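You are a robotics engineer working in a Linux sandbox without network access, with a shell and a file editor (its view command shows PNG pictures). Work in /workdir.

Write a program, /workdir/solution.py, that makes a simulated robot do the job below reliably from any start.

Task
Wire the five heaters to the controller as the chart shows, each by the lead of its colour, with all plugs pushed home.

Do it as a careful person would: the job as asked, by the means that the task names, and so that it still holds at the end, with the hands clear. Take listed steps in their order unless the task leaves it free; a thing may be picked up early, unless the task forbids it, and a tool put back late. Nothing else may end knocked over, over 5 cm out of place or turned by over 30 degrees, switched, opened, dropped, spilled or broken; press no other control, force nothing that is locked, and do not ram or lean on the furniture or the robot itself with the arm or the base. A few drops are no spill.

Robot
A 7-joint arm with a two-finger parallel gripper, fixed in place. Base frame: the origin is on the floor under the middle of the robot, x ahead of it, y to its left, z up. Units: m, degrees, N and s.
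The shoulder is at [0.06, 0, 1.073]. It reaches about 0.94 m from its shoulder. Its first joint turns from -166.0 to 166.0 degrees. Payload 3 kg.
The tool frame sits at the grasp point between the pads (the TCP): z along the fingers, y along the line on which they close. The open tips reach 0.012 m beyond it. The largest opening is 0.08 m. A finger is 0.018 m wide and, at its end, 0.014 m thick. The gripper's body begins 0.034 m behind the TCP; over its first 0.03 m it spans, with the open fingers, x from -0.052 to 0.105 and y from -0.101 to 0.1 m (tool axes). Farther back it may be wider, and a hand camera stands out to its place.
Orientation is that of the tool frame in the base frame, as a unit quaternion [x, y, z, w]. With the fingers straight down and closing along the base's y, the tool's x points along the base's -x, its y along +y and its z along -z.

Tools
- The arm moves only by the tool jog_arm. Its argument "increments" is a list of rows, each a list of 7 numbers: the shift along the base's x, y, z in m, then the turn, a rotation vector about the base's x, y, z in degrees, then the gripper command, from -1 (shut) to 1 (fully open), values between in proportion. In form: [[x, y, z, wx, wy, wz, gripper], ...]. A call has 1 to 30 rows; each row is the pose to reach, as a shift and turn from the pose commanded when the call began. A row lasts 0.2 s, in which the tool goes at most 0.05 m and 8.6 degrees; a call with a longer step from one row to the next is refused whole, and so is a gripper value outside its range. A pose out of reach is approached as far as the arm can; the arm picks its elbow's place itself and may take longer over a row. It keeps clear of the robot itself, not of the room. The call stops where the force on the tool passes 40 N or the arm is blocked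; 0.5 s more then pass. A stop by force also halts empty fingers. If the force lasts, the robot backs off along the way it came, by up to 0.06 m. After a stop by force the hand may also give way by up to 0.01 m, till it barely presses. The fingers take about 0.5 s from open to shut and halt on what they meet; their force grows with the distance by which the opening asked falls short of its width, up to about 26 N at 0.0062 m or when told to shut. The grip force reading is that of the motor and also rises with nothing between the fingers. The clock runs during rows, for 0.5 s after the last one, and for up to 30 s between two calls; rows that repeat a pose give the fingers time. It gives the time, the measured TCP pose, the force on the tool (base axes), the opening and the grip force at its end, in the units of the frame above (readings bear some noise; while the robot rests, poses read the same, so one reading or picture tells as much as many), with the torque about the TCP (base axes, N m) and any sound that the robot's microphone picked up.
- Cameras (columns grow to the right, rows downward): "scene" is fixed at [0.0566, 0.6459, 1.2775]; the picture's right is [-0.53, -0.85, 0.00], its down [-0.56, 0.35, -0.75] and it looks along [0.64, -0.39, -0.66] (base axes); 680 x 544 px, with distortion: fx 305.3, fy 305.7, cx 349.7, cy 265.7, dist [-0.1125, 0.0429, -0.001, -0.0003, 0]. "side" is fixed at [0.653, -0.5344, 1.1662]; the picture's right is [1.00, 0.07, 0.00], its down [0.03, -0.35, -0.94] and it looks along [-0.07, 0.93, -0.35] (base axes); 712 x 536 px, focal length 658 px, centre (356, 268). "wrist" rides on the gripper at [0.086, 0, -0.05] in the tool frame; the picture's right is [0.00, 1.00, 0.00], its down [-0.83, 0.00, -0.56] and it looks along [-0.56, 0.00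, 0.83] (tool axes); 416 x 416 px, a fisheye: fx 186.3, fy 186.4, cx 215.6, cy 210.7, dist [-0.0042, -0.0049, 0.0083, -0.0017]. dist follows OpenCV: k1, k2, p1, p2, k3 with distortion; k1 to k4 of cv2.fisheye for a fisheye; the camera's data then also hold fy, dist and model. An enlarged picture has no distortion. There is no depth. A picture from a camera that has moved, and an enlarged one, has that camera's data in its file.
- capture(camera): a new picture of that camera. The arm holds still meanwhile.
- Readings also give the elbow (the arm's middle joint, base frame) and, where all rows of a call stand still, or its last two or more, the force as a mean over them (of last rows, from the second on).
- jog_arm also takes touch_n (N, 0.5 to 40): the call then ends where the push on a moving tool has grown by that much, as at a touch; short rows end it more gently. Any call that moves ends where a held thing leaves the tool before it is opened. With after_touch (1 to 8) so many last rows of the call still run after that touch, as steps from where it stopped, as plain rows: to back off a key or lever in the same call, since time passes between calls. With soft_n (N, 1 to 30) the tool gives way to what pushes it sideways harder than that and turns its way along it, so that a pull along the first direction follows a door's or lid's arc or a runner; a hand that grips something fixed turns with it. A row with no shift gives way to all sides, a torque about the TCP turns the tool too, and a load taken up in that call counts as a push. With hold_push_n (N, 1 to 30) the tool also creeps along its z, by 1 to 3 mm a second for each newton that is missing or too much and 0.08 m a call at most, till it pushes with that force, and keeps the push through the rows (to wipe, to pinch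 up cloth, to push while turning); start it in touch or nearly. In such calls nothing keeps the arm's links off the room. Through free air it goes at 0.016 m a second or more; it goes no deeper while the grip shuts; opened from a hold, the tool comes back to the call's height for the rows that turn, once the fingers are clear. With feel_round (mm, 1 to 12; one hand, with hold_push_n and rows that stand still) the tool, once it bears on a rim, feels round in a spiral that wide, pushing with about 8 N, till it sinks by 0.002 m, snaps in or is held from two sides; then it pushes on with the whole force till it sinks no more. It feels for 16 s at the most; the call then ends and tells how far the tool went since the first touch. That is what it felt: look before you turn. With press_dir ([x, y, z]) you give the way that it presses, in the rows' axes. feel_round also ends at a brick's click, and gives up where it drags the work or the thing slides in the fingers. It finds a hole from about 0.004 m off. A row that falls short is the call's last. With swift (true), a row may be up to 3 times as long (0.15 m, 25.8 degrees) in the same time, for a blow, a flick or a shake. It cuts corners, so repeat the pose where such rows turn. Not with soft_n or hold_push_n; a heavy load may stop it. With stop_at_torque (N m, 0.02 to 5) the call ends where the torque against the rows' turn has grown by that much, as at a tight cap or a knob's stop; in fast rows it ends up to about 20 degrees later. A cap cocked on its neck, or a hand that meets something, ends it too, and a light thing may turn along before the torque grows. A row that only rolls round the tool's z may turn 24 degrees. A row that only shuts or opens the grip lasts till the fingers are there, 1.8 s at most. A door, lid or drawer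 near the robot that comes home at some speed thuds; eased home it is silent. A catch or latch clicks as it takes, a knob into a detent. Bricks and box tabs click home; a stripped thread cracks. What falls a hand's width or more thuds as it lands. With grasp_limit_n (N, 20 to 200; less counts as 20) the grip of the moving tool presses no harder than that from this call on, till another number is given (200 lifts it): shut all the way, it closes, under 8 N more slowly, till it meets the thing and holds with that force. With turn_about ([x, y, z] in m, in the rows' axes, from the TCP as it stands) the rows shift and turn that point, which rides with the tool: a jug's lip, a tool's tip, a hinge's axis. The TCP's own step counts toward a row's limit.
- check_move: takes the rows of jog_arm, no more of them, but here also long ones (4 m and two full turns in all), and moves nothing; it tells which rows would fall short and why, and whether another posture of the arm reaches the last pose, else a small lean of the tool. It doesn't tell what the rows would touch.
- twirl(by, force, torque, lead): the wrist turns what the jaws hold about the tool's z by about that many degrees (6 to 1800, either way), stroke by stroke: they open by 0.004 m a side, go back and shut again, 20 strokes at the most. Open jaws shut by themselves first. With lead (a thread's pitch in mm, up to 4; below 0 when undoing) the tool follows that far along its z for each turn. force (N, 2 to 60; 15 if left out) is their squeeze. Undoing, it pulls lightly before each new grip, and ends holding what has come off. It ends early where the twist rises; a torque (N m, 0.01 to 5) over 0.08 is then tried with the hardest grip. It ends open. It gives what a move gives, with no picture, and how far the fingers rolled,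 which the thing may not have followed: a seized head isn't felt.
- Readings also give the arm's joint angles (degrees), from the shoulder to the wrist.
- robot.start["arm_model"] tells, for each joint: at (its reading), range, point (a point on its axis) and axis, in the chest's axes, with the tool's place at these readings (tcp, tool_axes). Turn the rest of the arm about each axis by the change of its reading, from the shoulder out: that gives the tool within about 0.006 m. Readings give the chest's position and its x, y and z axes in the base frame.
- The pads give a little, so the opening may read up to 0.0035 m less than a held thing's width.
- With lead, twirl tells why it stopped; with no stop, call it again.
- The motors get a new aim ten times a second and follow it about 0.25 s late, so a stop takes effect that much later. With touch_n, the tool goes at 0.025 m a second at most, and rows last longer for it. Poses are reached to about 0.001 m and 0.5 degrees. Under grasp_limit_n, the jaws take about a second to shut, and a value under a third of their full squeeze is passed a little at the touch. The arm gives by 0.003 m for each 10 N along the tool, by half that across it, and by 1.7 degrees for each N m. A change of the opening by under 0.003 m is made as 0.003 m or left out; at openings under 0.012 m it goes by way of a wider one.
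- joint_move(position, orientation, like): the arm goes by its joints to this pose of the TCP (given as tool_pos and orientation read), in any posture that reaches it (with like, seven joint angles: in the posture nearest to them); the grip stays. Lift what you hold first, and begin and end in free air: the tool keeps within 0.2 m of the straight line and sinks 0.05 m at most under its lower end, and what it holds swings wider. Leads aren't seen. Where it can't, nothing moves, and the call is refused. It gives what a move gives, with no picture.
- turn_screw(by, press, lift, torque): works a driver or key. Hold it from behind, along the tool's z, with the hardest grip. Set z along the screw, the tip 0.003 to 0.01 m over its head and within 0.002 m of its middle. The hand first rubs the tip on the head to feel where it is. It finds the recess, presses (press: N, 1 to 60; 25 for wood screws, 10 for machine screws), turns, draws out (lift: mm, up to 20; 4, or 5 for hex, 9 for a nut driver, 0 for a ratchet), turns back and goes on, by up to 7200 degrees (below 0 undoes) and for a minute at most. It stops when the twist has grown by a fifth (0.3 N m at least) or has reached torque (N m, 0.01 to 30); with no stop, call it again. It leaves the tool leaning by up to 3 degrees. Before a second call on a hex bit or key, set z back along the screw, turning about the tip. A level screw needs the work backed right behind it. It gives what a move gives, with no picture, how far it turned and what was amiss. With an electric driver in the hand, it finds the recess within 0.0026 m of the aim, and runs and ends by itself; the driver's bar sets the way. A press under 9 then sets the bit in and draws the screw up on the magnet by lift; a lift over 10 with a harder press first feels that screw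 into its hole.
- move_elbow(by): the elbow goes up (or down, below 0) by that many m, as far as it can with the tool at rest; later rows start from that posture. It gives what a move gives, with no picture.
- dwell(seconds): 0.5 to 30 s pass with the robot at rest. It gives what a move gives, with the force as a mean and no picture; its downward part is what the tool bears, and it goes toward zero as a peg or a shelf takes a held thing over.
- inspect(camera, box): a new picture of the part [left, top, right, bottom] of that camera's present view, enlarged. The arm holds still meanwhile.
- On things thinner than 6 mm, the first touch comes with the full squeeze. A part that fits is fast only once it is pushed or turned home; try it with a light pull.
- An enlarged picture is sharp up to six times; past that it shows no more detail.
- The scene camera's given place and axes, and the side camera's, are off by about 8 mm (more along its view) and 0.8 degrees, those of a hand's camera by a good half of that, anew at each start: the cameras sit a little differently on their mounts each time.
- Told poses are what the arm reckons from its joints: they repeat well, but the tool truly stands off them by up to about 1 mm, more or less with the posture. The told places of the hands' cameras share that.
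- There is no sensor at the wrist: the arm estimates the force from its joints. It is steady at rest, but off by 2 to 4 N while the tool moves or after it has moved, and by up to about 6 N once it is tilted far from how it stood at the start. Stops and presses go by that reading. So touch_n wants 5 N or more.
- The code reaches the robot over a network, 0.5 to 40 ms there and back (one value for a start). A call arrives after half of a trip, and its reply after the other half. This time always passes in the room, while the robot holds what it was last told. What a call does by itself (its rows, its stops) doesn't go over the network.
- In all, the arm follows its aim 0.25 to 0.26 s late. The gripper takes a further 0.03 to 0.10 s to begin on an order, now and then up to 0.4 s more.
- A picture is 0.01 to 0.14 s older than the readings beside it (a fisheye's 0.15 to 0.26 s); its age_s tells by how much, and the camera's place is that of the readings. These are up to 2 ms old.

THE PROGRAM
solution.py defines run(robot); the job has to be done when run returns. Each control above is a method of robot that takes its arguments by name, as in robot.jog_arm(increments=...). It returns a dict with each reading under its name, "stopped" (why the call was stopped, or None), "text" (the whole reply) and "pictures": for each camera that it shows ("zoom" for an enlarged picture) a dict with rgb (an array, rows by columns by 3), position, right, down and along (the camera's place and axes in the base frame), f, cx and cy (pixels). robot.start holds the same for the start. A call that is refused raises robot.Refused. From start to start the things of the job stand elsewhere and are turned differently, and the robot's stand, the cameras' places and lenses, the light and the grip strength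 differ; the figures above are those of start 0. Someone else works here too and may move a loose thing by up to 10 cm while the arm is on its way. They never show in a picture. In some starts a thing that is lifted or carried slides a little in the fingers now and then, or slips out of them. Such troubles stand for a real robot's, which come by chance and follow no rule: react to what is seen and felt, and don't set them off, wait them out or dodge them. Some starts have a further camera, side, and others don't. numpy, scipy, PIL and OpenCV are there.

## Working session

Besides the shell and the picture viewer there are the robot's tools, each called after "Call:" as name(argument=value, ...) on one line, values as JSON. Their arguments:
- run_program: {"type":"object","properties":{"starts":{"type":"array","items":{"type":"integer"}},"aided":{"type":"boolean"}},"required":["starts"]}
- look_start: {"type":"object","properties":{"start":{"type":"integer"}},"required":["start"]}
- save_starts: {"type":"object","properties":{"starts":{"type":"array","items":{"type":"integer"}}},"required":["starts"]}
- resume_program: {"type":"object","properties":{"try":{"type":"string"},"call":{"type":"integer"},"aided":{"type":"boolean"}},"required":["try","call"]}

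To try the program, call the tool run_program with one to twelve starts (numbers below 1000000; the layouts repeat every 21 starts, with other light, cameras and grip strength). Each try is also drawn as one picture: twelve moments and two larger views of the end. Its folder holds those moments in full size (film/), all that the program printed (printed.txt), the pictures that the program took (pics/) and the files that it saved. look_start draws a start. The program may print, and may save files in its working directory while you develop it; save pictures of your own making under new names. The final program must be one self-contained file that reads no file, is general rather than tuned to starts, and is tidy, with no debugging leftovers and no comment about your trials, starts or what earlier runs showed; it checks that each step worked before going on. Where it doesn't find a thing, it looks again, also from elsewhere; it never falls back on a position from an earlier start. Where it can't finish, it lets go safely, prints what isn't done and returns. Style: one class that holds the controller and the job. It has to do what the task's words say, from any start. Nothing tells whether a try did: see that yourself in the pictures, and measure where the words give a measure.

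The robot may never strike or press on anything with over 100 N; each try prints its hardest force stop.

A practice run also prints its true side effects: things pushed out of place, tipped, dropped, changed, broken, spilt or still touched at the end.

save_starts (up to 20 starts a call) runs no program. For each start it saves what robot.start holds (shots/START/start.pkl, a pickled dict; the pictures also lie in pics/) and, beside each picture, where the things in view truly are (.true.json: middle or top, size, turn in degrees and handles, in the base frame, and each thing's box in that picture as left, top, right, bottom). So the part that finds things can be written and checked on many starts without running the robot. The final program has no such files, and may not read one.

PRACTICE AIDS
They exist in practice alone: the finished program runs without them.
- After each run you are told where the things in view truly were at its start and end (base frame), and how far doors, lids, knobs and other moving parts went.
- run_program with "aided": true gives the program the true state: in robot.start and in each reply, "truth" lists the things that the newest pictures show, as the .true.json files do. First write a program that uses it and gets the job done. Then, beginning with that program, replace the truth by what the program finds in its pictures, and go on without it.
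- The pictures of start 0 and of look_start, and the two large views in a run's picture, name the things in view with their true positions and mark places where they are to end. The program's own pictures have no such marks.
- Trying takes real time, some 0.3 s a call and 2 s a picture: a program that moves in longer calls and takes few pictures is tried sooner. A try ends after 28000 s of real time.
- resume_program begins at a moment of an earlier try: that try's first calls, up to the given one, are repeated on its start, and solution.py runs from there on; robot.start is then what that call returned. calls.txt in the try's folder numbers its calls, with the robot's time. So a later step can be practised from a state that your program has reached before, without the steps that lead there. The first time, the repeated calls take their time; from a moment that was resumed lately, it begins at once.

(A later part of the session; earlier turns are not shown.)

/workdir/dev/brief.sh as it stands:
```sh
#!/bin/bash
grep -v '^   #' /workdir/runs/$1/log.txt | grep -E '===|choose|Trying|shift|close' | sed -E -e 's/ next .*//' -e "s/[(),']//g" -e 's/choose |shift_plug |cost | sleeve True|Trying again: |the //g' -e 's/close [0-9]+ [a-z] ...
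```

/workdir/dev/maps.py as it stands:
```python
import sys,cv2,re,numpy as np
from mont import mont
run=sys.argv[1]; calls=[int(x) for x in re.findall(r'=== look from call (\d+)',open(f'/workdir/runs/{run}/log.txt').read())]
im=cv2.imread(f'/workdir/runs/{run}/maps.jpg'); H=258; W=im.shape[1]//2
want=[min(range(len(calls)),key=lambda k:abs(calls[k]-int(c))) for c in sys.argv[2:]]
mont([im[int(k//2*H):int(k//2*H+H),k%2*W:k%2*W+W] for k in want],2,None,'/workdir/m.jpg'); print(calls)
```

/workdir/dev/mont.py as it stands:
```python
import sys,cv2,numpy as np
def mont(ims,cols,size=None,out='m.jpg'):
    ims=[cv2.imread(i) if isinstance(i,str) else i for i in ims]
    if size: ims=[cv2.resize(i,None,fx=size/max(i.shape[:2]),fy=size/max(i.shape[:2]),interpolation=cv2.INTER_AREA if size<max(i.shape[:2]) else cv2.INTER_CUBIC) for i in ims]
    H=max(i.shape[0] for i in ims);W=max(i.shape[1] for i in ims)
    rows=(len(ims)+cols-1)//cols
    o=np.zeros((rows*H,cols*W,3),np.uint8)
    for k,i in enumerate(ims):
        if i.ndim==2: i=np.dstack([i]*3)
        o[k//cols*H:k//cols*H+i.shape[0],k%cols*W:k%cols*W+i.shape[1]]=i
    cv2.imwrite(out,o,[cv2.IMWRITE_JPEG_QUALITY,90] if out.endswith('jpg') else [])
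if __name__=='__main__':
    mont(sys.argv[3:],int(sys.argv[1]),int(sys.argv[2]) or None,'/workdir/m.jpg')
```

Call:
run_program(starts=[98,102,20,105,106,107,108,109,110,111,112,113])

```text
start 98: the program ran to its end; ended at 1064 s after 1002 calls; force stops 0; side effects: none; picture: runs/037_start98/film.png
truly, at the start (base frame, m): red lead middle [0.509, 0.176, 0.733]; red plug middle [0.304, 0.386, 0.737], turned -136.0 degrees; red plug middle [0.717, -0.032, 0.737], turned 45.0 degrees; yellow lead middle [0.623, 0.281, 0.733]; yellow plug middle [0.402, 0.474, 0.737], turned -135.0 degrees; yellow plug middle [0.846, 0.089, 0.737], turned -140.0 degrees; blue lead middle [0.565, 0.07, 0.733]; blue plug middle [0.348, 0.268, 0.737], turned 49.0 degrees; blue plug middle [0.782, -0.129, 0.737], turned 50.0 degrees; green lead middle [0.721, 0.157, 0.733]; green plug middle [0.52, 0.372, 0.742], turned 58.0 degrees; green plug middle [0.926, -0.053, 0.737], turned -137.0 degrees; black lead middle [0.677, 0.112, 0.733]; black plug middle [0.462, 0.313, 0.737], turned -133.0 degrees; black plug middle [0.894, -0.087, 0.737], turned 48.0 degrees
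truly, at the end (base frame, m): red lead middle [0.559, 0.213, 0.743]; red plug middle [0.513, 0.436, 0.766], turned 132.0 degrees; red plug middle [0.777, 0.172, 0.76], turned -47.0 degrees; yellow lead middle [0.605, 0.178, 0.741]; yellow plug middle [0.549, 0.4, 0.766], turned -38.0 degrees; yellow plug middle [0.818, 0.131, 0.76], turned -47.0 degrees; blue lead middle [0.558, 0.18, 0.743]; blue plug middle [0.584, 0.365, 0.766], turned 60.0 degrees; blue plug middle [0.736, 0.213, 0.76], turned 149.0 degrees; green lead middle [0.674, 0.11, 0.741]; green plug middle [0.619, 0.329, 0.766], turned -44.0 degrees; green plug middle [0.9, 0.049, 0.76], turned 130.0 degrees; black lead middle [0.672, 0.102, 0.745]; black plug middle [0.655, 0.294, 0.766], turned 133.0 degrees; black plug middle [0.859, 0.09, 0.76], turned -44.0 degrees
real 1561 cpu 93 seated 10 224:L-gre0 685:C-gre1 740:L-yel1 762:red plug is not where it was seen 777:L-red1 869:L-bla1 948:L-gre1

start 102: the program ran to its end; ended at 1289 s after 630 calls; force stops 0; side effects: none; picture: runs/037_start102/film.png
truly, at the start (base frame, m): red lead middle [0.502, 0.184, 0.733]; red plug middle [0.269, 0.354, 0.737], turned 48.0 degrees; red plug middle [0.706, -0.017, 0.737], turned -137.0 degrees; yellow lead middle [0.576, 0.251, 0.733]; yellow plug middle [0.34, 0.42, 0.737], turned -132.0 degrees; yellow plug middle [0.826, 0.106, 0.737], turned -121.0 degrees; blue lead middle [0.58, 0.089, 0.733]; blue plug middle [0.375, 0.291, 0.737], turned -124.0 degrees; blue plug middle [0.789, -0.114, 0.737], turned 47.0 degrees; green lead middle [0.702, 0.155, 0.733]; green plug middle [0.536, 0.394, 0.737], turned 39.0 degrees; green plug middle [0.893, -0.064, 0.737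], turned -137.0 degrees; black lead middle [0.607, 0.211, 0.733]; black plug middle [0.433, 0.445, 0.737], turned -131.0 degrees; black plug middle [0.783, -0.024, 0.737], turned 37.0 degrees
truly, at the end (base frame, m): red lead middle [0.558, 0.221, 0.742]; red plug middle [0.513, 0.436, 0.766], turned 134.0 degrees; red plug middle [0.777, 0.172, 0.76], turned 138.0 degrees; yellow lead middle [0.591, 0.209, 0.745]; yellow plug middle [0.548, 0.4, 0.766], turned 127.0 degrees; yellow plug middle [0.818, 0.131, 0.76], turned -44.0 degrees; blue lead middle [0.592, 0.173, 0.754]; blue plug middle [0.584, 0.365, 0.766], turned -45.0 degrees; blue plug middle [0.736, 0.213, 0.76], turned 134.0 degrees; green lead middle [0.677, 0.113, 0.745]; green plug middle [0.619, 0.33, 0.766], turned -44.0 degrees; green plug middle [0.9, 0.049, 0.76], turned -44.0 degrees; black lead middle [0.644, 0.147, 0.743]; black plug middle [0.655, 0.294, 0.766], turned 134.0 degrees; black plug middle [0.859, 0.09, 0.76], turned -44.0 degrees
real 1605 cpu 119 seated 10 85:L-bla0 138:L-yel1 146:fingers did not take hold 162:L-yel1 171:fingers did not take hold 185:L-gre0 360:L-yel1 368:fingers did not take hold 383:yellow plug is not where it was seen 396:yellow plug is not where it was seen 408:C-yel1 419:SHED 435:L-yel1 440:lead was caught or lost on way 457:L-yel1 462:lead was caught or lost on way 479:L-yel1 489:SHED 576:L-gre1

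start 20: the program ran to its end; ended at 984 s after 476 calls; force stops 0; side effects: none; picture: runs/037_start20/film.png
truly, at the start (base frame, m): red lead middle [0.438, 0.254, 0.733]; red plug middle [0.229, 0.461, 0.737], turned -135.0 degrees; red plug middle [0.648, 0.049, 0.737], turned 46.0 degrees; yellow lead middle [0.509, 0.313, 0.733]; yellow plug middle [0.299, 0.518, 0.737], turned -135.0 degrees; yellow plug middle [0.746, 0.149, 0.737], turned 71.0 degrees; blue lead middle [0.381, 0.246, 0.733]; blue plug middle [0.176, 0.456, 0.737], turned 46.0 degrees; blue plug middle [0.587, 0.035, 0.737], turned 47.0 degrees; green lead middle [0.548, 0.374, 0.733]; green plug middle [0.326, 0.567, 0.737], turned 49.0 degrees; green plug middle [0.768, 0.179, 0.737], turned -132.0 degrees; black lead middle [0.575, 0.204, 0.733]; black plug middle [0.343, 0.384, 0.737], turned -128.0 degrees; black plug middle [0.81, 0.027, 0.737], turned 54.0 degrees
truly, at the end (base frame, m): red lead middle [0.457, 0.316, 0.743]; red plug middle [0.407, 0.542, 0.766], turned -21.0 degrees; red plug middle [0.671, 0.278, 0.76], turned 159.0 degrees; yellow lead middle [0.496, 0.285, 0.742]; yellow plug middle [0.443, 0.506, 0.766], turned -43.0 degrees; yellow plug middle [0.712, 0.237, 0.76], turned 136.0 degrees; blue lead middle [0.444, 0.289, 0.744]; blue plug middle [0.478, 0.471, 0.766], turned -44.0 degrees; blue plug middle [0.63, 0.319, 0.76], turned -49.0 degrees; green lead middle [0.561, 0.225, 0.745]; green plug middle [0.513, 0.436, 0.766], turned -44.0 degrees; green plug middle [0.794, 0.155, 0.76], turned -45.0 degrees; black lead middle [0.583, 0.225, 0.745]; black plug middle [0.549, 0.4, 0.766], turned 134.0 degrees; black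 plug middle [0.753, 0.196, 0.76], turned -45.0 degrees
real 1330 cpu 90 seated 10 152:L-gre0 235:L-gre1 258:L-yel1 309:L-yel0 392:L-bla1

start 105: the program ran to its end; ended at 859 s after 429 calls; force stops 0; side effects: none; picture: runs/037_start105/film.png
truly, at the start (base frame, m): red lead middle [0.465, 0.365, 0.733]; red plug middle [0.253, 0.568, 0.737], turned -134.0 degrees; red plug middle [0.68, 0.164, 0.737], turned 47.0 degrees; yellow lead middle [0.551, 0.434, 0.733]; yellow plug middle [0.318, 0.611, 0.737], turned -128.0 degrees; yellow plug middle [0.795, 0.272, 0.737], turned 52.0 degrees; blue lead middle [0.554, 0.222, 0.733]; blue plug middle [0.34, 0.424, 0.737], turned 48.0 degrees; blue plug middle [0.768, 0.021, 0.737], turned 49.0 degrees; green lead middle [0.656, 0.336, 0.733]; green plug middle [0.455, 0.547, 0.737], turned 51.0 degrees; green plug middle [0.862, 0.131, 0.737], turned -136.0 degrees; black lead middle [0.585, 0.289, 0.733]; black plug middle [0.371, 0.491, 0.737], turned -134.0 degrees; black plug middle [0.801, 0.09, 0.737], turned 47.0 degrees
truly, at the end (base frame, m): red lead middle [0.521, 0.391, 0.742]; red plug middle [0.478, 0.612, 0.766], turned -35.0 degrees; red plug middle [0.742, 0.349, 0.76], turned 136.0 degrees; yellow lead middle [0.561, 0.376, 0.741]; yellow plug middle [0.513, 0.577, 0.766], turned -44.0 degrees; yellow plug middle [0.783, 0.308, 0.76], turned 136.0 degrees; blue lead middle [0.522, 0.354, 0.743]; blue plug middle [0.549, 0.542, 0.766], turned 132.0 degrees; blue plug middle [0.701, 0.39, 0.76], turned 139.0 degrees; green lead middle [0.643, 0.305, 0.741]; green plug middle [0.584, 0.506, 0.766], turned -44.0 degrees; green plug middle [0.865, 0.225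, 0.76], turned -45.0 degrees; black lead middle [0.612, 0.28, 0.742]; black plug middle [0.619, 0.471, 0.766], turned 134.0 degrees; black plug middle [0.824, 0.266, 0.76], turned 142.0 degrees
real 1231 cpu 84 seated 10 115:L-yel1 173:L-gre0 375:L-gre1

start 106: the program ran to its end; ended at 929 s after 452 calls; force stops 0; side effects: none; picture: runs/037_start106/film.png
truly, at the start (base frame, m): red lead middle [0.4, 0.295, 0.733]; red plug middle [0.188, 0.499, 0.737], turned -134.0 degrees; red plug middle [0.615, 0.094, 0.737], turned 45.0 degrees; yellow lead middle [0.529, 0.284, 0.733]; yellow plug middle [0.323, 0.494, 0.737], turned -137.0 degrees; yellow plug middle [0.735, 0.075, 0.737], turned 99.0 degrees; blue lead middle [0.45, 0.191, 0.733]; blue plug middle [0.256, 0.412, 0.737], turned 43.0 degrees; blue plug middle [0.644, -0.03, 0.737], turned 44.0 degrees; green lead middle [0.599, 0.302, 0.733]; green plug middle [0.382, 0.5, 0.737], turned 48.0 degrees; green plug middle [0.813, 0.101, 0.737], turned -133.0 degrees; black lead middle [0.475, 0.23, 0.733]; black plug middle [0.279, 0.447, 0.737], turned -138.0 degrees; black plug middle [0.675, 0.016, 0.737], turned 48.0 degrees
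truly, at the end (base frame, m): red lead middle [0.451, 0.32, 0.743]; red plug middle [0.407, 0.542, 0.766], turned -93.0 degrees; red plug middle [0.671, 0.278, 0.76], turned 135.0 degrees; yellow lead middle [0.494, 0.282, 0.74]; yellow plug middle [0.442, 0.506, 0.766], turned 134.0 degrees; yellow plug middle [0.712, 0.237, 0.76], turned 135.0 degrees; blue lead middle [0.452, 0.283, 0.743]; blue plug middle [0.478, 0.471, 0.766], turned -43.0 degrees; blue plug middle [0.63, 0.319, 0.76], turned 137.0 degrees; green lead middle [0.619, 0.251, 0.74]; green plug middle [0.513, 0.436, 0.766], turned -45.0 degrees; green plug middle [0.794, 0.155, 0.76], turned -44.0 degrees; black lead middle [0.537, 0.219, 0.742]; black plug middle [0.549, 0.4, 0.766], turned 133.0 degrees; black plug middle [0.753, 0.196, 0.76], turned -44.0 degrees
real 1232 cpu 90 seated 10 146:L-gre0 232:L-yel1 316:L-yel0 399:L-gre1

start 107: the program ran to its end; ended at 1030 s after 505 calls; force stops 0; side effects: none; picture: runs/037_start107/film.png
truly, at the start (base frame, m): red lead middle [0.387, 0.34, 0.733]; red plug middle [0.161, 0.528, 0.737], turned -130.0 degrees; red plug middle [0.615, 0.155, 0.737], turned 51.0 degrees; yellow lead middle [0.49, 0.456, 0.733]; yellow plug middle [0.279, 0.66, 0.737], turned -138.0 degrees; yellow plug middle [0.709, 0.263, 0.737], turned 39.0 degrees; blue lead middle [0.524, 0.21, 0.733]; blue plug middle [0.347, 0.441, 0.737], turned 25.0 degrees; blue plug middle [0.734, 0.006, 0.737], turned -133.0 degrees; green lead middle [0.564, 0.376, 0.733]; green plug middle [0.342, 0.567, 0.737], turned 47.0 degrees; green plug middle [0.782, 0.179, 0.737], turned -132.0 degrees; black lead middle [0.528, 0.351, 0.733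]; black plug middle [0.309, 0.547, 0.737], turned -132.0 degrees; black plug middle [0.75, 0.158, 0.737], turned 50.0 degrees
truly, at the end (base frame, m): red lead middle [0.452, 0.39, 0.744]; red plug middle [0.407, 0.612, 0.766], turned -44.0 degrees; red plug middle [0.671, 0.349, 0.76], turned 149.0 degrees; yellow lead middle [0.491, 0.365, 0.741]; yellow plug middle [0.442, 0.577, 0.766], turned -45.0 degrees; yellow plug middle [0.712, 0.308, 0.76], turned -49.0 degrees; blue lead middle [0.448, 0.356, 0.744]; blue plug middle [0.478, 0.542, 0.766], turned -45.0 degrees; blue plug middle [0.63, 0.39, 0.76], turned -46.0 degrees; green lead middle [0.562, 0.302, 0.745]; green plug middle [0.513, 0.506, 0.766], turned -44.0 degrees; green plug middle [0.794, 0.225, 0.76], turned -45.0 degrees; black lead middle [0.537, 0.3, 0.741]; black plug middle [0.549, 0.471, 0.766], turned 122.0 degrees; black plug middle [0.753, 0.267, 0.76], turned -46.0 degrees
real 1406 cpu 107 seated 10 86:L-bla0 143:L-yel1 231:L-gre0 318:L-yel0 370:L-gre1 393:L-bla1

start 108: the program ran to its end; ended at 951 s after 475 calls; force stops 0; side effects: none; picture: runs/037_start108/film.png
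truly, at the start (base frame, m): red lead middle [0.464, 0.341, 0.733]; red plug middle [0.253, 0.546, 0.737], turned -134.0 degrees; red plug middle [0.677, 0.138, 0.737], turned 47.0 degrees; yellow lead middle [0.583, 0.372, 0.733]; yellow plug middle [0.376, 0.581, 0.737], turned -136.0 degrees; yellow plug middle [0.79, 0.163, 0.737], turned 59.0 degrees; blue lead middle [0.505, 0.257, 0.733]; blue plug middle [0.293, 0.461, 0.737], turned 47.0 degrees; blue plug middle [0.718, 0.054, 0.737], turned 49.0 degrees; green lead middle [0.602, 0.446, 0.733]; green plug middle [0.391, 0.651, 0.737], turned 46.0 degrees; green plug middle [0.811, 0.24, 0.737], turned -135.0 degrees; black lead middle [0.633, 0.283, 0.733]; black plug middle [0.411, 0.476, 0.737], turned -131.0 degrees; black plug middle [0.856, 0.092, 0.737], turned 50.0 degrees
truly, at the end (base frame, m): red lead middle [0.522, 0.391, 0.743]; red plug middle [0.478, 0.612, 0.766], turned 132.0 degrees; red plug middle [0.742, 0.349, 0.76], turned 162.0 degrees; yellow lead middle [0.57, 0.355, 0.741]; yellow plug middle [0.513, 0.577, 0.766], turned -46.0 degrees; yellow plug middle [0.783, 0.308, 0.76], turned -45.0 degrees; blue lead middle [0.519, 0.356, 0.743]; blue plug middle [0.549, 0.542, 0.766], turned -44.0 degrees; blue plug middle [0.701, 0.39, 0.76], turned -47.0 degrees; green lead middle [0.634, 0.293, 0.744]; green plug middle [0.584, 0.506, 0.766], turned -44.0 degrees; green plug middle [0.865, 0.225, 0.76], turned -44.0 degrees; black lead middle [0.627, 0.293, 0.741]; black plug middle [0.619, 0.471, 0.766], turned 134.0 degrees; black plug middle [0.824, 0.267, 0.76], turned -47.0 degrees
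real 1283 cpu 91 seated 10 146:L-gre0 198:L-gre1 221:L-yel1 335:L-blu0 390:L-yel0

start 109: the program ran to its end; ended at 964 s after 477 calls; force stops 0; side effects: none; picture: runs/037_start109/film.png
truly, at the start (base frame, m): red lead middle [0.4, 0.311, 0.733]; red plug middle [0.195, 0.521, 0.737], turned -136.0 degrees; red plug middle [0.608, 0.103, 0.737], turned 45.0 degrees; yellow lead middle [0.516, 0.335, 0.733]; yellow plug middle [0.347, 0.569, 0.737], turned 38.0 degrees; yellow plug middle [0.684, 0.101, 0.737], turned -129.0 degrees; blue lead middle [0.487, 0.145, 0.733]; blue plug middle [0.273, 0.346, 0.737], turned 48.0 degrees; blue plug middle [0.701, -0.057, 0.737], turned 49.0 degrees; green lead middle [0.491, 0.377, 0.733]; green plug middle [0.261, 0.559, 0.737], turned -129.0 degrees; green plug middle [0.715, 0.19, 0.737], turned 45.0 degrees; black lead middle [0.563, 0.235, 0.733]; black plug middle [0.34, 0.426, 0.737], turned -129.0 degrees; black plug middle [0.801, 0.066, 0.737], turned 52.0 degrees
truly, at the end (base frame, m): red lead middle [0.45, 0.322, 0.743]; red plug middle [0.407, 0.542, 0.766], turned -41.0 degrees; red plug middle [0.671, 0.278, 0.76], turned 140.0 degrees; yellow lead middle [0.491, 0.293, 0.74]; yellow plug middle [0.443, 0.506, 0.766], turned -43.0 degrees; yellow plug middle [0.712, 0.237, 0.76], turned -46.0 degrees; blue lead middle [0.45, 0.283, 0.744]; blue plug middle [0.478, 0.471, 0.766], turned -45.0 degrees; blue plug middle [0.63, 0.319, 0.76], turned -47.0 degrees; green lead middle [0.563, 0.227, 0.745]; green plug middle [0.513, 0.436, 0.766], turned 134.0 degrees; green plug middle [0.794, 0.155, 0.76], turned -45.0 degrees; black lead middle [0.549, 0.226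, 0.741]; black plug middle [0.549, 0.4, 0.766], turned 133.0 degrees; black plug middle [0.753, 0.196, 0.76], turned -44.0 degrees
real 1337 cpu 89 seated 10 127:L-gre1 215:L-gre0 302:L-yel0 393:L-bla1

start 110: the program ran to its end; ended at 834 s after 412 calls; force stops 0; side effects: none; picture: runs/037_start110/film.png
truly, at the start (base frame, m): red lead middle [0.433, 0.299, 0.733]; red plug middle [0.234, 0.515, 0.737], turned -138.0 degrees; red plug middle [0.635, 0.085, 0.737], turned 43.0 degrees; yellow lead middle [0.516, 0.291, 0.733]; yellow plug middle [0.306, 0.497, 0.737], turned -136.0 degrees; yellow plug middle [0.726, 0.085, 0.737], turned 100.0 degrees; blue lead middle [0.494, 0.179, 0.733]; blue plug middle [0.263, 0.359, 0.737], turned 51.0 degrees; blue plug middle [0.714, -0.011, 0.737], turned -134.0 degrees; green lead middle [0.606, 0.321, 0.733]; green plug middle [0.396, 0.526, 0.737], turned 46.0 degrees; green plug middle [0.814, 0.113, 0.737], turned -135.0 degrees; black lead middle [0.405, 0.258, 0.733]; black plug middle [0.208, 0.475, 0.737], turned -137.0 degrees; black plug middle [0.612, 0.053, 0.737], turned 56.0 degrees
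truly, at the end (base frame, m): red lead middle [0.452, 0.319, 0.743]; red plug middle [0.407, 0.542, 0.766], turned -46.0 degrees; red plug middle [0.671, 0.278, 0.76], turned 137.0 degrees; yellow lead middle [0.493, 0.304, 0.741]; yellow plug middle [0.443, 0.506, 0.766], turned -43.0 degrees; yellow plug middle [0.712, 0.237, 0.76], turned -45.0 degrees; blue lead middle [0.492, 0.268, 0.744]; blue plug middle [0.478, 0.471, 0.766], turned -45.0 degrees; blue plug middle [0.63, 0.319, 0.76], turned -47.0 degrees; green lead middle [0.572, 0.239, 0.741]; green plug middle [0.513, 0.436, 0.766], turned -45.0 degrees; green plug middle [0.794, 0.155, 0.76], turned -45.0 degrees; black lead middle [0.542, 0.206, 0.743]; black plug middle [0.549, 0.4, 0.766], turned 134.0 degrees; black plug middle [0.753, 0.196, 0.76], turned -45.0 degrees
real 1209 cpu 76 seated 10 149:L-gre0 329:L-gre1

start 111: the program ran to its end; ended at 930 s after 463 calls; force stops 0; side effects: none; picture: runs/037_start111/film.png
truly, at the start (base frame, m): red lead middle [0.522, 0.175, 0.733]; red plug middle [0.313, 0.382, 0.737], turned -131.0 degrees; red plug middle [0.733, -0.029, 0.737], turned 46.0 degrees; yellow lead middle [0.467, 0.247, 0.733]; yellow plug middle [0.225, 0.413, 0.737], turned -129.0 degrees; yellow plug middle [0.71, 0.081, 0.737], turned -128.0 degrees; blue lead middle [0.571, 0.077, 0.733]; blue plug middle [0.358, 0.28, 0.737], turned 48.0 degrees; blue plug middle [0.784, -0.126, 0.737], turned 49.0 degrees; green lead middle [0.584, 0.293, 0.733]; green plug middle [0.365, 0.489, 0.737], turned 48.0 degrees; green plug middle [0.801, 0.095, 0.737], turned -133.0 degrees; black lead middle [0.629, 0.177, 0.733]; black plug middle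 [0.397, 0.356, 0.737], turned -128.0 degrees; black plug middle [0.864, 0.0, 0.737], turned 53.0 degrees
truly, at the end (base frame, m): red lead middle [0.529, 0.243, 0.743]; red plug middle [0.478, 0.471, 0.766], turned -44.0 degrees; red plug middle [0.742, 0.207, 0.76], turned 148.0 degrees; yellow lead middle [0.556, 0.219, 0.743]; yellow plug middle [0.513, 0.436, 0.766], turned -46.0 degrees; yellow plug middle [0.783, 0.166, 0.76], turned -46.0 degrees; blue lead middle [0.518, 0.216, 0.744]; blue plug middle [0.549, 0.4, 0.766], turned -44.0 degrees; blue plug middle [0.701, 0.248, 0.76], turned 137.0 degrees; green lead middle [0.636, 0.149, 0.744]; green plug middle [0.584, 0.365, 0.766], turned -44.0 degrees; green plug middle [0.865, 0.084, 0.76], turned -44.0 degrees; black lead middle [0.622, 0.159, 0.742]; black plug middle [0.619, 0.33, 0.766], turned 134.0 degrees; black plug middle [0.824, 0.125, 0.76], turned -44.0 degrees
real 1320 cpu 88 seated 10 156:L-gre0 242:L-gre1 295:L-yel0 378:L-bla1

start 112: the program ran to its end; ended at 924 s after 481 calls; force stops 0; side effects: none; picture: runs/037_start112/film.png
truly, at the start (base frame, m): red lead middle [0.458, 0.347, 0.733]; red plug middle [0.256, 0.56, 0.737], turned -137.0 degrees; red plug middle [0.682, 0.162, 0.737], turned 61.0 degrees; yellow lead middle [0.557, 0.427, 0.733]; yellow plug middle [0.353, 0.638, 0.737], turned -137.0 degrees; yellow plug middle [0.774, 0.229, 0.737], turned 58.0 degrees; blue lead middle [0.456, 0.291, 0.733]; blue plug middle [0.253, 0.5, 0.737], turned -129.0 degrees; blue plug middle [0.659, 0.079, 0.737], turned 44.0 degrees; green lead middle [0.619, 0.323, 0.733]; green plug middle [0.398, 0.517, 0.737], turned 49.0 degrees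; green plug middle [0.838, 0.126, 0.737], turned -132.0 degrees; black lead middle [0.536, 0.237, 0.733]; black plug middle [0.31, 0.423, 0.738], turned -113.0 degrees; black plug middle [0.756, 0.044, 0.737], turned 50.0 degrees; scrap tray middle [0.071, 0.646, 0.745], turned -45.0 degrees
truly, at the end (base frame, m): red lead middle [0.483, 0.363, 0.741]; red plug middle [0.443, 0.577, 0.766], turned -40.0 degrees; red plug middle [0.706, 0.313, 0.76], turned 139.0 degrees; yellow lead middle [0.543, 0.316, 0.741]; yellow plug middle [0.478, 0.542, 0.766], turned -38.0 degrees; yellow plug middle [0.747, 0.272, 0.76], turned -46.0 degrees; blue lead middle [0.485, 0.319, 0.744]; blue plug middle [0.513, 0.506, 0.766], turned 134.0 degrees; blue plug middle [0.665, 0.354, 0.76], turned 141.0 degrees; green lead middle [0.611, 0.267, 0.74]; green plug middle [0.549, 0.471, 0.766], turned -44.0 degrees; green plug middle [0.829, 0.19, 0.76], turned -45.0 degrees; black lead middle [0.579, 0.24, 0.742]; black plug middle [0.584, 0.436, 0.766], turned -42.0 degrees; black plug middle [0.788, 0.231, 0.76], turned -45.0 degrees
real 1255 cpu 88 seated 10 120:L-yel1 208:L-gre0 329:L-yel0 335:lead was caught or lost on way 427:L-gre1

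start 113: the program ran to its end; ended at 1081 s after 525 calls; force stops 0; side effects: none; picture: runs/037_start113/film.png
truly, at the start (base frame, m): red lead middle [0.68, 0.206, 0.733]; red plug middle [0.494, 0.435, 0.737], turned -141.0 degrees; red plug middle [0.871, -0.017, 0.737], turned 40.0 degrees; yellow lead middle [0.519, 0.339, 0.733]; yellow plug middle [0.344, 0.574, 0.737], turned -144.0 degrees; yellow plug middle [0.695, 0.103, 0.737], turned 64.0 degrees; blue lead middle [0.432, 0.257, 0.733]; blue plug middle [0.239, 0.478, 0.737], turned 42.0 degrees; blue plug middle [0.625, 0.036, 0.737], turned -139.0 degrees; green lead middle [0.569, 0.318, 0.733]; green plug middle [0.341, 0.503, 0.737], turned 50.0 degrees; green plug middle [0.789, 0.124, 0.737], turned -134.0 degrees; black lead middle [0.472, 0.215, 0.733]; black plug middle [0.249, 0.402, 0.737], turned -134.0 degrees; black plug middle [0.702, 0.034, 0.737], turned 51.0 degrees
truly, at the end (base frame, m): red lead middle [0.515, 0.278, 0.742]; red plug middle [0.443, 0.506, 0.766], turned -45.0 degrees; red plug middle [0.706, 0.242, 0.76], turned 137.0 degrees; yellow lead middle [0.523, 0.263, 0.742]; yellow plug middle [0.478, 0.471, 0.766], turned -45.0 degrees; yellow plug middle [0.747, 0.202, 0.76], turned -45.0 degrees; blue lead middle [0.484, 0.25, 0.743]; blue plug middle [0.513, 0.436, 0.766], turned -45.0 degrees; blue plug middle [0.665, 0.283, 0.76], turned -47.0 degrees; green lead middle [0.597, 0.195, 0.746]; green plug middle [0.549, 0.4, 0.766], turned -44.0 degrees; green plug middle [0.83, 0.119, 0.76], turned -45.0 degrees; black lead middle [0.574, 0.204, 0.744]; black plug middle [0.584, 0.365, 0.766], turned 134.0 degrees;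 black plug middle [0.788, 0.16, 0.76], turned -45.0 degrees
real 1501 cpu 109 seated 10 153:L-red0 177:L-gre0 230:L-gre1 236:lead was caught or lost on way 281:L-yel1 344:L-yel0 426:green plug is not where it was seen 441:L-gre1
```

```bash
cd /workdir; for r in 102 98; do echo "--- $r"; dev/brief.sh 037_start$r 'plug_in [a-z]+ [01] barrel 0\.[0-9]+ \|  \[[^|]*$'; done
```

```text
--- 102

73 | black 0 lengthwise 0.6 |  [-154.3 -56. 7.5] yaw 94.7 pitch 0.0 sup [0.46 0.54] | -> [-154 -175 7] 95 
127 | yellow 1 lengthwise 3.42 |  [344.6 -19.6 7.5] yaw -67.5 pitch 0.0 sup [1. 0.87] | -> [345 -145 7] -67 | fingers did not take hold. 
148 | yellow 1 lengthwise 2.47 |  [353.6 -13.2 7.5] yaw -73.9 pitch 0.0 sup [1. 0.98] | -> [354 -135 7] -54 | fingers did not take hold. 
173 | green 0 lengthwise 2.09 |  [-45.1 -19.3 7.5] yaw 83.0 pitch -0.0 sup [0.99 0.84] | -> [-45 -145 7] 83 
225 | plug_in blue 0 barrel 1.12 |  [ -91.8 -208.6 7.5] yaw 105.5 pitch -0.0 sup [0.87 0.94] 
347 | yellow 1 lengthwise 2.39 |  [363.3 -13.1 7.5] yaw -75.2 pitch 0.0 sup [1. 0.95] | -> [343 -145 7] -75 | fingers did not take hold. 
370 | yellow 1 lengthwise 2.22 |  [373.9 -8.6 9.5] yaw -82.9 pitch 0.2 sup [1. 0.99] sleeve False | yellow plug is not where it was seen. 
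384 | yellow 1 lengthwise 2.5 |  [373.6 -7.2 7.5] yaw -82.9 pitch 0.0 sup [1. 0.99] sleeve False | yellow plug is not where it was seen. 
397 | yellow 1 cable 8.36 | -> [218 -65 7] -75 
424 | yellow 1 lengthwise 3.43 |  [197.3 -52.5 7.5] yaw -72.8 pitch 0.0 sup [0.79 0.86] | -> [297 -145 7] -73 | lead was caught or lost on way. 
445 | yellow 1 lengthwise 2.87 |  [200.2 -50.5 7.5] yaw -74.4 pitch 0.0 sup [1. 0.7] | -> [260 -155 7] -74 | lead was caught or lost on way. 
467 | yellow 1 lengthwise 1.1 |  [211.7 -88. 7.5] yaw -92.3 pitch -0.0 sup [0.73 0.9 ] sleeve False | -> [252 -155 7] 88 
494 | plug_in yellow 1 barrel 3.98 |  [ 258.1 -154. 7.5] yaw -111.6 pitch -0.0 sup [0.75 0.75] 
555 | green 1 lengthwise 2.1 |  [512.4 -86.2 7.5] yaw -95.3 pitch -0.0 sup [0.98 0.62] | -> [512 -135 7] -95 
--- 98

142 | green 0 lengthwise 1.34 |  [-39.6 -46. 9.5] yaw 80.4 pitch 0.4 sup [0.86 0.72] | -> [-40 -135 7] 80 
610 | green 1 cable 6.12 | -> [452 -95 7] -57 
727 | yellow 1 lengthwise 1.36 |  [369.7 -14.4 7.5] yaw -98.1 pitch -0.0 sup [1. 0.89] | -> [450 -155 7] -98 
750 | plug_in red 1 barrel 1.12 |  [ 352.3 -192.3 7.5] yaw -96.5 pitch -0.0 sup [0.79 0.93] sleeve False | red plug is not where it was seen. 
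763 | red 1 lengthwise 1.06 |  [ 352.5 -192.5 7.5] yaw -96.4 pitch 0.0 sup [0.99 0.92] | -> [393 -195 7] -96 
850 | black 1 lengthwise 1.04 |  [ 524.5 -103.4 7.5] yaw -93.4 pitch 0.0 sup [0.51 0.78] | -> [524 -145 7] -93 
910 | green 1 lengthwise 2.73 |  [462.9 -75.8 7.5] yaw -56.6 pitch 0.0 sup [0.94 0.72] | -> [463 -135 7] -57 
```

```bash
cd /workdir; grep -E "#33[0-7] " runs/037_start112/log.txt | cut -c1-330; echo; grep -E "#23[1-8] " runs/037_start113/log.txt | cut -c1-330; echo; grep -E "#(43[6-9]|44[0-2]|45[89]|46[0-4]) " runs/037_start102/log.txt | cut -c1-300
```

```text
   #330 t641.1 d[0.5, 0.9, -41.0] w[0, 0, 1]  p[-152.3, -31.8, 49.3] F[0, 0, 2] g0.0418 q[69, 44, -8, 106, -15, 15, 46] 
   #331 t642.6 d[-0.1, -0.0, -19.9] w[0, 0, 0] {'touch_n': 6} p[-153.0, -32.0, 28.9] F[0, -1, 2] g0.0418 q[70, 46, -9, 105, -15, 14, 47] 
   #332 t643.9 d[0.6, 0.2, -3.5] w[0, 0, 0] {'touch_n': 6} p[-151.7, -31.8, 25.6] F[0, 0, 2] g0.0418 q[69, 47, -8, 105, -15, 14, 46] 
   #333 t645.2 d[0.0, 0.0, 0.0] w[0, 0, 0]  p[-151.7, -31.8, 25.6] F[0, 0, 1] g0.031 q[69, 47, -8, 105, -15, 14, 46] 
   #334 t647.8 d[0.0, 0.0, 52.4] w[0, 0, 0] {'touch_n': 14} p[-152.1, -32.4, 77.8] F[1, 0, 0] g0.031 q[69, 40, -8, 108, -14, 18, 45] 
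   #335 t653.5 d[100.4, -105.1, 0.0] w[0, 0, 0] {'touch_n': 14} p[-61.1, -126.9, 78.0] F[0, 0, 0] g0.0 q[67, 28, -13, 133, -19, 4, 44] ['stopped in row 8: the held thing left the tool; the commanded pose is now the measured one']
   #336 t654.1 d[0.0, 0.0, 0.0] w[0, 0, 0] {'touch_n': 6} p[-61.1, -126.7, 77.8] F[-1, 0, 0] g0.0 q[67, 28, -13, 133, -19, 4, 44] 
   #337 t655.5 d[0.0, 0.0, 0.0] w[0, 0, 0]  p[-61.2, -126.8, 77.8] F[-1, 0, 0] g0.0415 q[67, 28, -13, 133, -19, 4, 44] 

   #231 t467.8 d[1.0, -0.2, -40.5] w[0, 0, 0]  p[399.3, -39.7, 49.4] F[0, -2, 3] g0.042 q[6, 49, 5, 96, 13, 20, -38] 
   #232 t469.5 d[0.1, -0.3, -20.2] w[0, 0, 0] {'touch_n': 6} p[399.7, -40.6, 29.0] F[1, 0, 2] g0.042 q[5, 51, 5, 95, 13, 18, -39] 
   #233 t470.9 d[-0.3, 0.6, -3.8] w[0, 0, 0] {'touch_n': 6} p[399.0, -40.4, 25.1] F[1, 0, 2] g0.042 q[6, 52, 5, 94, 13, 18, -39] 
   #234 t472.2 d[0.0, 0.0, 0.0] w[0, 0, 0]  p[399.0, -40.4, 25.1] F[1, 0, 2] g0.031 q[6, 52, 5, 94, 13, 18, -39] 
   #235 t474.8 d[0.0, 0.0, 52.9] w[0, 0, 0] {'touch_n': 14} p[398.9, -40.2, 78.2] F[0, 1, -2] g0.031 q[6, 45, 5, 97, 12, 22, -37] 
   #236 t478.9 d[60.1, -177.7, 0.0] w[0, 0, 0] {'touch_n': 14} p[429.0, -127.8, 78.8] F[1, -1, 0] g0.0 q[-5, 39, 9, 110, 15, 17, -47] ['stopped in row 5: the held thing left the tool; the commanded pose is now the measured one']
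   #237 t479.6 d[0.0, 0.0, 0.0] w[0, 0, 0] {'touch_n': 6} p[428.7, -127.5, 78.4] F[1, -1, 0] g0.0 q[-5, 39, 9, 110, 14, 17, -47] 
   #238 t481.0 d[0.0, 0.0, 0.0] w[0, 0, 0]  p[428.7, -127.5, 78.4] F[1, -1, 0] g0.0422 q[-5, 39, 9, 110, 14, 17, -47] 

   #436 t907.8 d[-3.9, 0.7, -39.6] w[-12, 6, 0]  p[200.1, -60.4, 46.9] F[0, 0, 1] g0.0415 q[12, 42, 4, 105, 1, 30, -48] 
   #437 t909.3 d[-0.3, -0.1, -19.8] w[0, 0, 0] {'touch_n': 6} p[199.2, -60.8, 27.4] F[0, 0, 2] g0.0415 q[12, 44, 4, 104, 1, 28, -48] 
   #438 t910.8 d[0.6, 0.2, -4.3] w[0, 0, 0] {'touch_n': 6} p[199.8, -60.8, 23.1] F[0, 0, 3] g0.0415 q[12, 45, 4, 104, 1, 28, -48] 
   #439 t912.2 d[0.0, 0.0, 0.0] w[0, 0, 0]  p[201.2, -59.9, 23.6] F[3, 1, 3] g0.0307 q[12, 45, 4, 104, 1, 28, -48] 
   #440 t914.4 d[0.0, 0.0, 54.4] w[0, 0, 0] {'touch_n': 14} p[199.1, -61.8, 48.1] F[2, -1, -7] g0.0307 q[11, 42, 5, 105, 1, 31, -48] ["stopped in row 3: the force on the tool changed by as much as was asked; the commanded pose now lies on the row's line, as far along as the tool got"]
   #441 t915.7 d[0.0, 0.0, 29.9] w[0, 0, 0] {'touch_n': 14} p[199.8, -60.8, 51.7] F[2, 0, -11] g0.031 q[11, 42, 5, 104, 1, 32, -48] ["stopped in row 2: the force on the tool changed by as much as was asked; the commanded pose now lies on the row's line, as far along as the tool got"]
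   #442 t917.2 d[0.0, 0.0, -28.6] w[0, 0, 0] {'touch_n': 6} p[200.8, -59.8, 47.0] F[-1, -5, -2] g0.0307 q[11, 42, 5, 104, 1, 30, -48] ["stopped in row 5: the force on the tool changed by as much as was asked; the commanded pose now lies on the row's line, as far along as the tool got"]
   #458 t949.9 d[-3.2, 2.7, -39.8] w[-19, 10, -4]  p[202.5, -58.8, 47.5] F[0, 1, 0] g0.0418 q[21, 42, -5, 104, 13, 31, -54] 
   #459 t951.6 d[0.0, 0.2, -20.4] w[0, 0, 0] {'touch_n': 6} p[203.0, -58.1, 26.4] F[1, 0, 0] g0.0418 q[21, 45, -6, 103, 15, 30, -56] 
   #460 t953.0 d[-0.6, -0.5, -3.3] w[0, 0, 0] {'touch_n': 6} p[201.7, -59.1, 23.4] F[1, 1, 1] g0.0418 q[22, 45, -6, 103, 15, 29, -55] 
   #461 t954.3 d[0.0, 0.0, 0.0] w[0, 0, 0]  p[202.4, -59.0, 23.6] F[1, 0, 1] g0.0307 q[21, 45, -5, 103, 15, 29, -56] 
   #462 t956.5 d[0.0, 0.0, 54.4] w[0, 0, 0] {'touch_n': 14} p[201.0, -60.2, 48.1] F[0, -2, -8] g0.0307 q[21, 42, -5, 104, 14, 32, -55] ["stopped in row 3: the force on the tool changed by as much as was asked; the commanded pose now lies on the row's line, as far along as the tool got"]
   #463 t957.8 d[0.0, 0.0, 29.9] w[0, 0, 0] {'touch_n': 14} p[201.5, -59.7, 52.5] F[-1, -5, -6] g0.0307 q[21, 42, -6, 104, 14, 32, -54] ["stopped in row 2: the force on the tool changed by as much as was asked; the commanded pose now lies on the row's line, as far along as the tool got"]
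   #464 t958.9 d[0.0, 0.0, -29.1] w[0, 0, 0] {'touch_n': 6} p[201.5, -59.2, 50.9] F[-4, -7, -2] g0.0307 q[21, 42, -5, 104, 14, 32, -54] ["stopped in row 3: the force on the tool changed by as much as was asked; the commanded pose now lies on the row's line, as far along as the tool got"]
```

```bash
cd /workdir/dev; dev=1; ../dev/brief.sh 037_start102 | cut -c1-110; python maps.py 037_start102 127 347 397 424 445 467
```

```text
37 | plug_in blue 1 barrel 0.12 |  [ 474.9 -197.1 7.5] yaw -88.4 pitch -0.0 sup [0.89 0.94] 
73 | black 0 lengthwise 0.6 |  [-154.3 -56. 7.5] yaw 94.7 pitch 0.0 sup [0.46 0.54] | -> [-154 -175 7] 95 
95 | plug_in black 0 barrel 0.12 |  [-154.8 -174.6 7.5] yaw 93.4 pitch 0.0 sup [0.61 0.83] 
127 | yellow 1 lengthwise 3.42 |  [344.6 -19.6 7.5] yaw -67.5 pitch 0.0 sup [1. 0.87] | -> [345 -145 7] -67 | 
148 | yellow 1 lengthwise 2.47 |  [353.6 -13.2 7.5] yaw -73.9 pitch 0.0 sup [1. 0.98] | -> [354 -135 7] -54 | 
173 | green 0 lengthwise 2.09 |  [-45.1 -19.3 7.5] yaw 83.0 pitch -0.0 sup [0.99 0.84] | -> [-45 -145 7] 83 
195 | plug_in green 0 barrel 0.12 |  [ -45.1 -145.6 7.5] yaw 83.0 pitch -0.0 sup [0.83 0.7 ] 
225 | plug_in blue 0 barrel 1.12 |  [ -91.8 -208.6 7.5] yaw 105.5 pitch -0.0 sup [0.87 0.94] 
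255 | plug_in yellow 0 barrel 0.12 |  [-191. -137.4 7.5] yaw 99.4 pitch 0.0 sup [0.77 0.83] 
286 | plug_in red 0 barrel 0.12 |  [-203.3 -234.4 7.5] yaw 105.0 pitch -0.0 sup [0.87 0.94] 
317 | plug_in red 1 barrel 0.12 |  [ 347.4 -186.7 7.5] yaw -98.8 pitch -0.0 sup [0.84 0.91] 
347 | yellow 1 lengthwise 2.39 |  [363.3 -13.1 7.5] yaw -75.2 pitch 0.0 sup [1. 0.95] | -> [343 -145 7] -75 | 
370 | yellow 1 lengthwise 2.22 |  [373.9 -8.6 9.5] yaw -82.9 pitch 0.2 sup [1. 0.99] sleeve False | yellow plu
384 | yellow 1 lengthwise 2.5 |  [373.6 -7.2 7.5] yaw -82.9 pitch 0.0 sup [1. 0.99] sleeve False | yellow plug
397 | yellow 1 cable 8.36 | -> [218 -65 7] -75 
424 | yellow 1 lengthwise 3.43 |  [197.3 -52.5 7.5] yaw -72.8 pitch 0.0 sup [0.79 0.86] | -> [297 -145 7] -73 
445 | yellow 1 lengthwise 2.87 |  [200.2 -50.5 7.5] yaw -74.4 pitch 0.0 sup [1. 0.7] | -> [260 -155 7] -74 | l
467 | yellow 1 lengthwise 1.1 |  [211.7 -88. 7.5] yaw -92.3 pitch -0.0 sup [0.73 0.9 ] sleeve False | -> [252 
494 | plug_in yellow 1 barrel 3.98 |  [ 258.1 -154. 7.5] yaw -111.6 pitch -0.0 sup [0.75 0.75] 
524 | plug_in black 1 barrel 0.12 |  [ 442.9 -137.8 7.5] yaw -116.9 pitch -0.0 sup [0.76 0.86] 
555 | green 1 lengthwise 2.1 |  [512.4 -86.2 7.5] yaw -95.3 pitch -0.0 sup [0.98 0.62] | -> [512 -135 7] -95 
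586 | plug_in green 1 barrel 0.12 |  [ 516.9 -137.1 7.5] yaw -106.3 pitch -0.0 sup [0.81 0.95] 
[37, 73, 95, 127, 148, 173, 195, 225, 255, 286, 317, 347, 370, 384, 397, 424, 445, 467, 494, 524, 555, 586]
```

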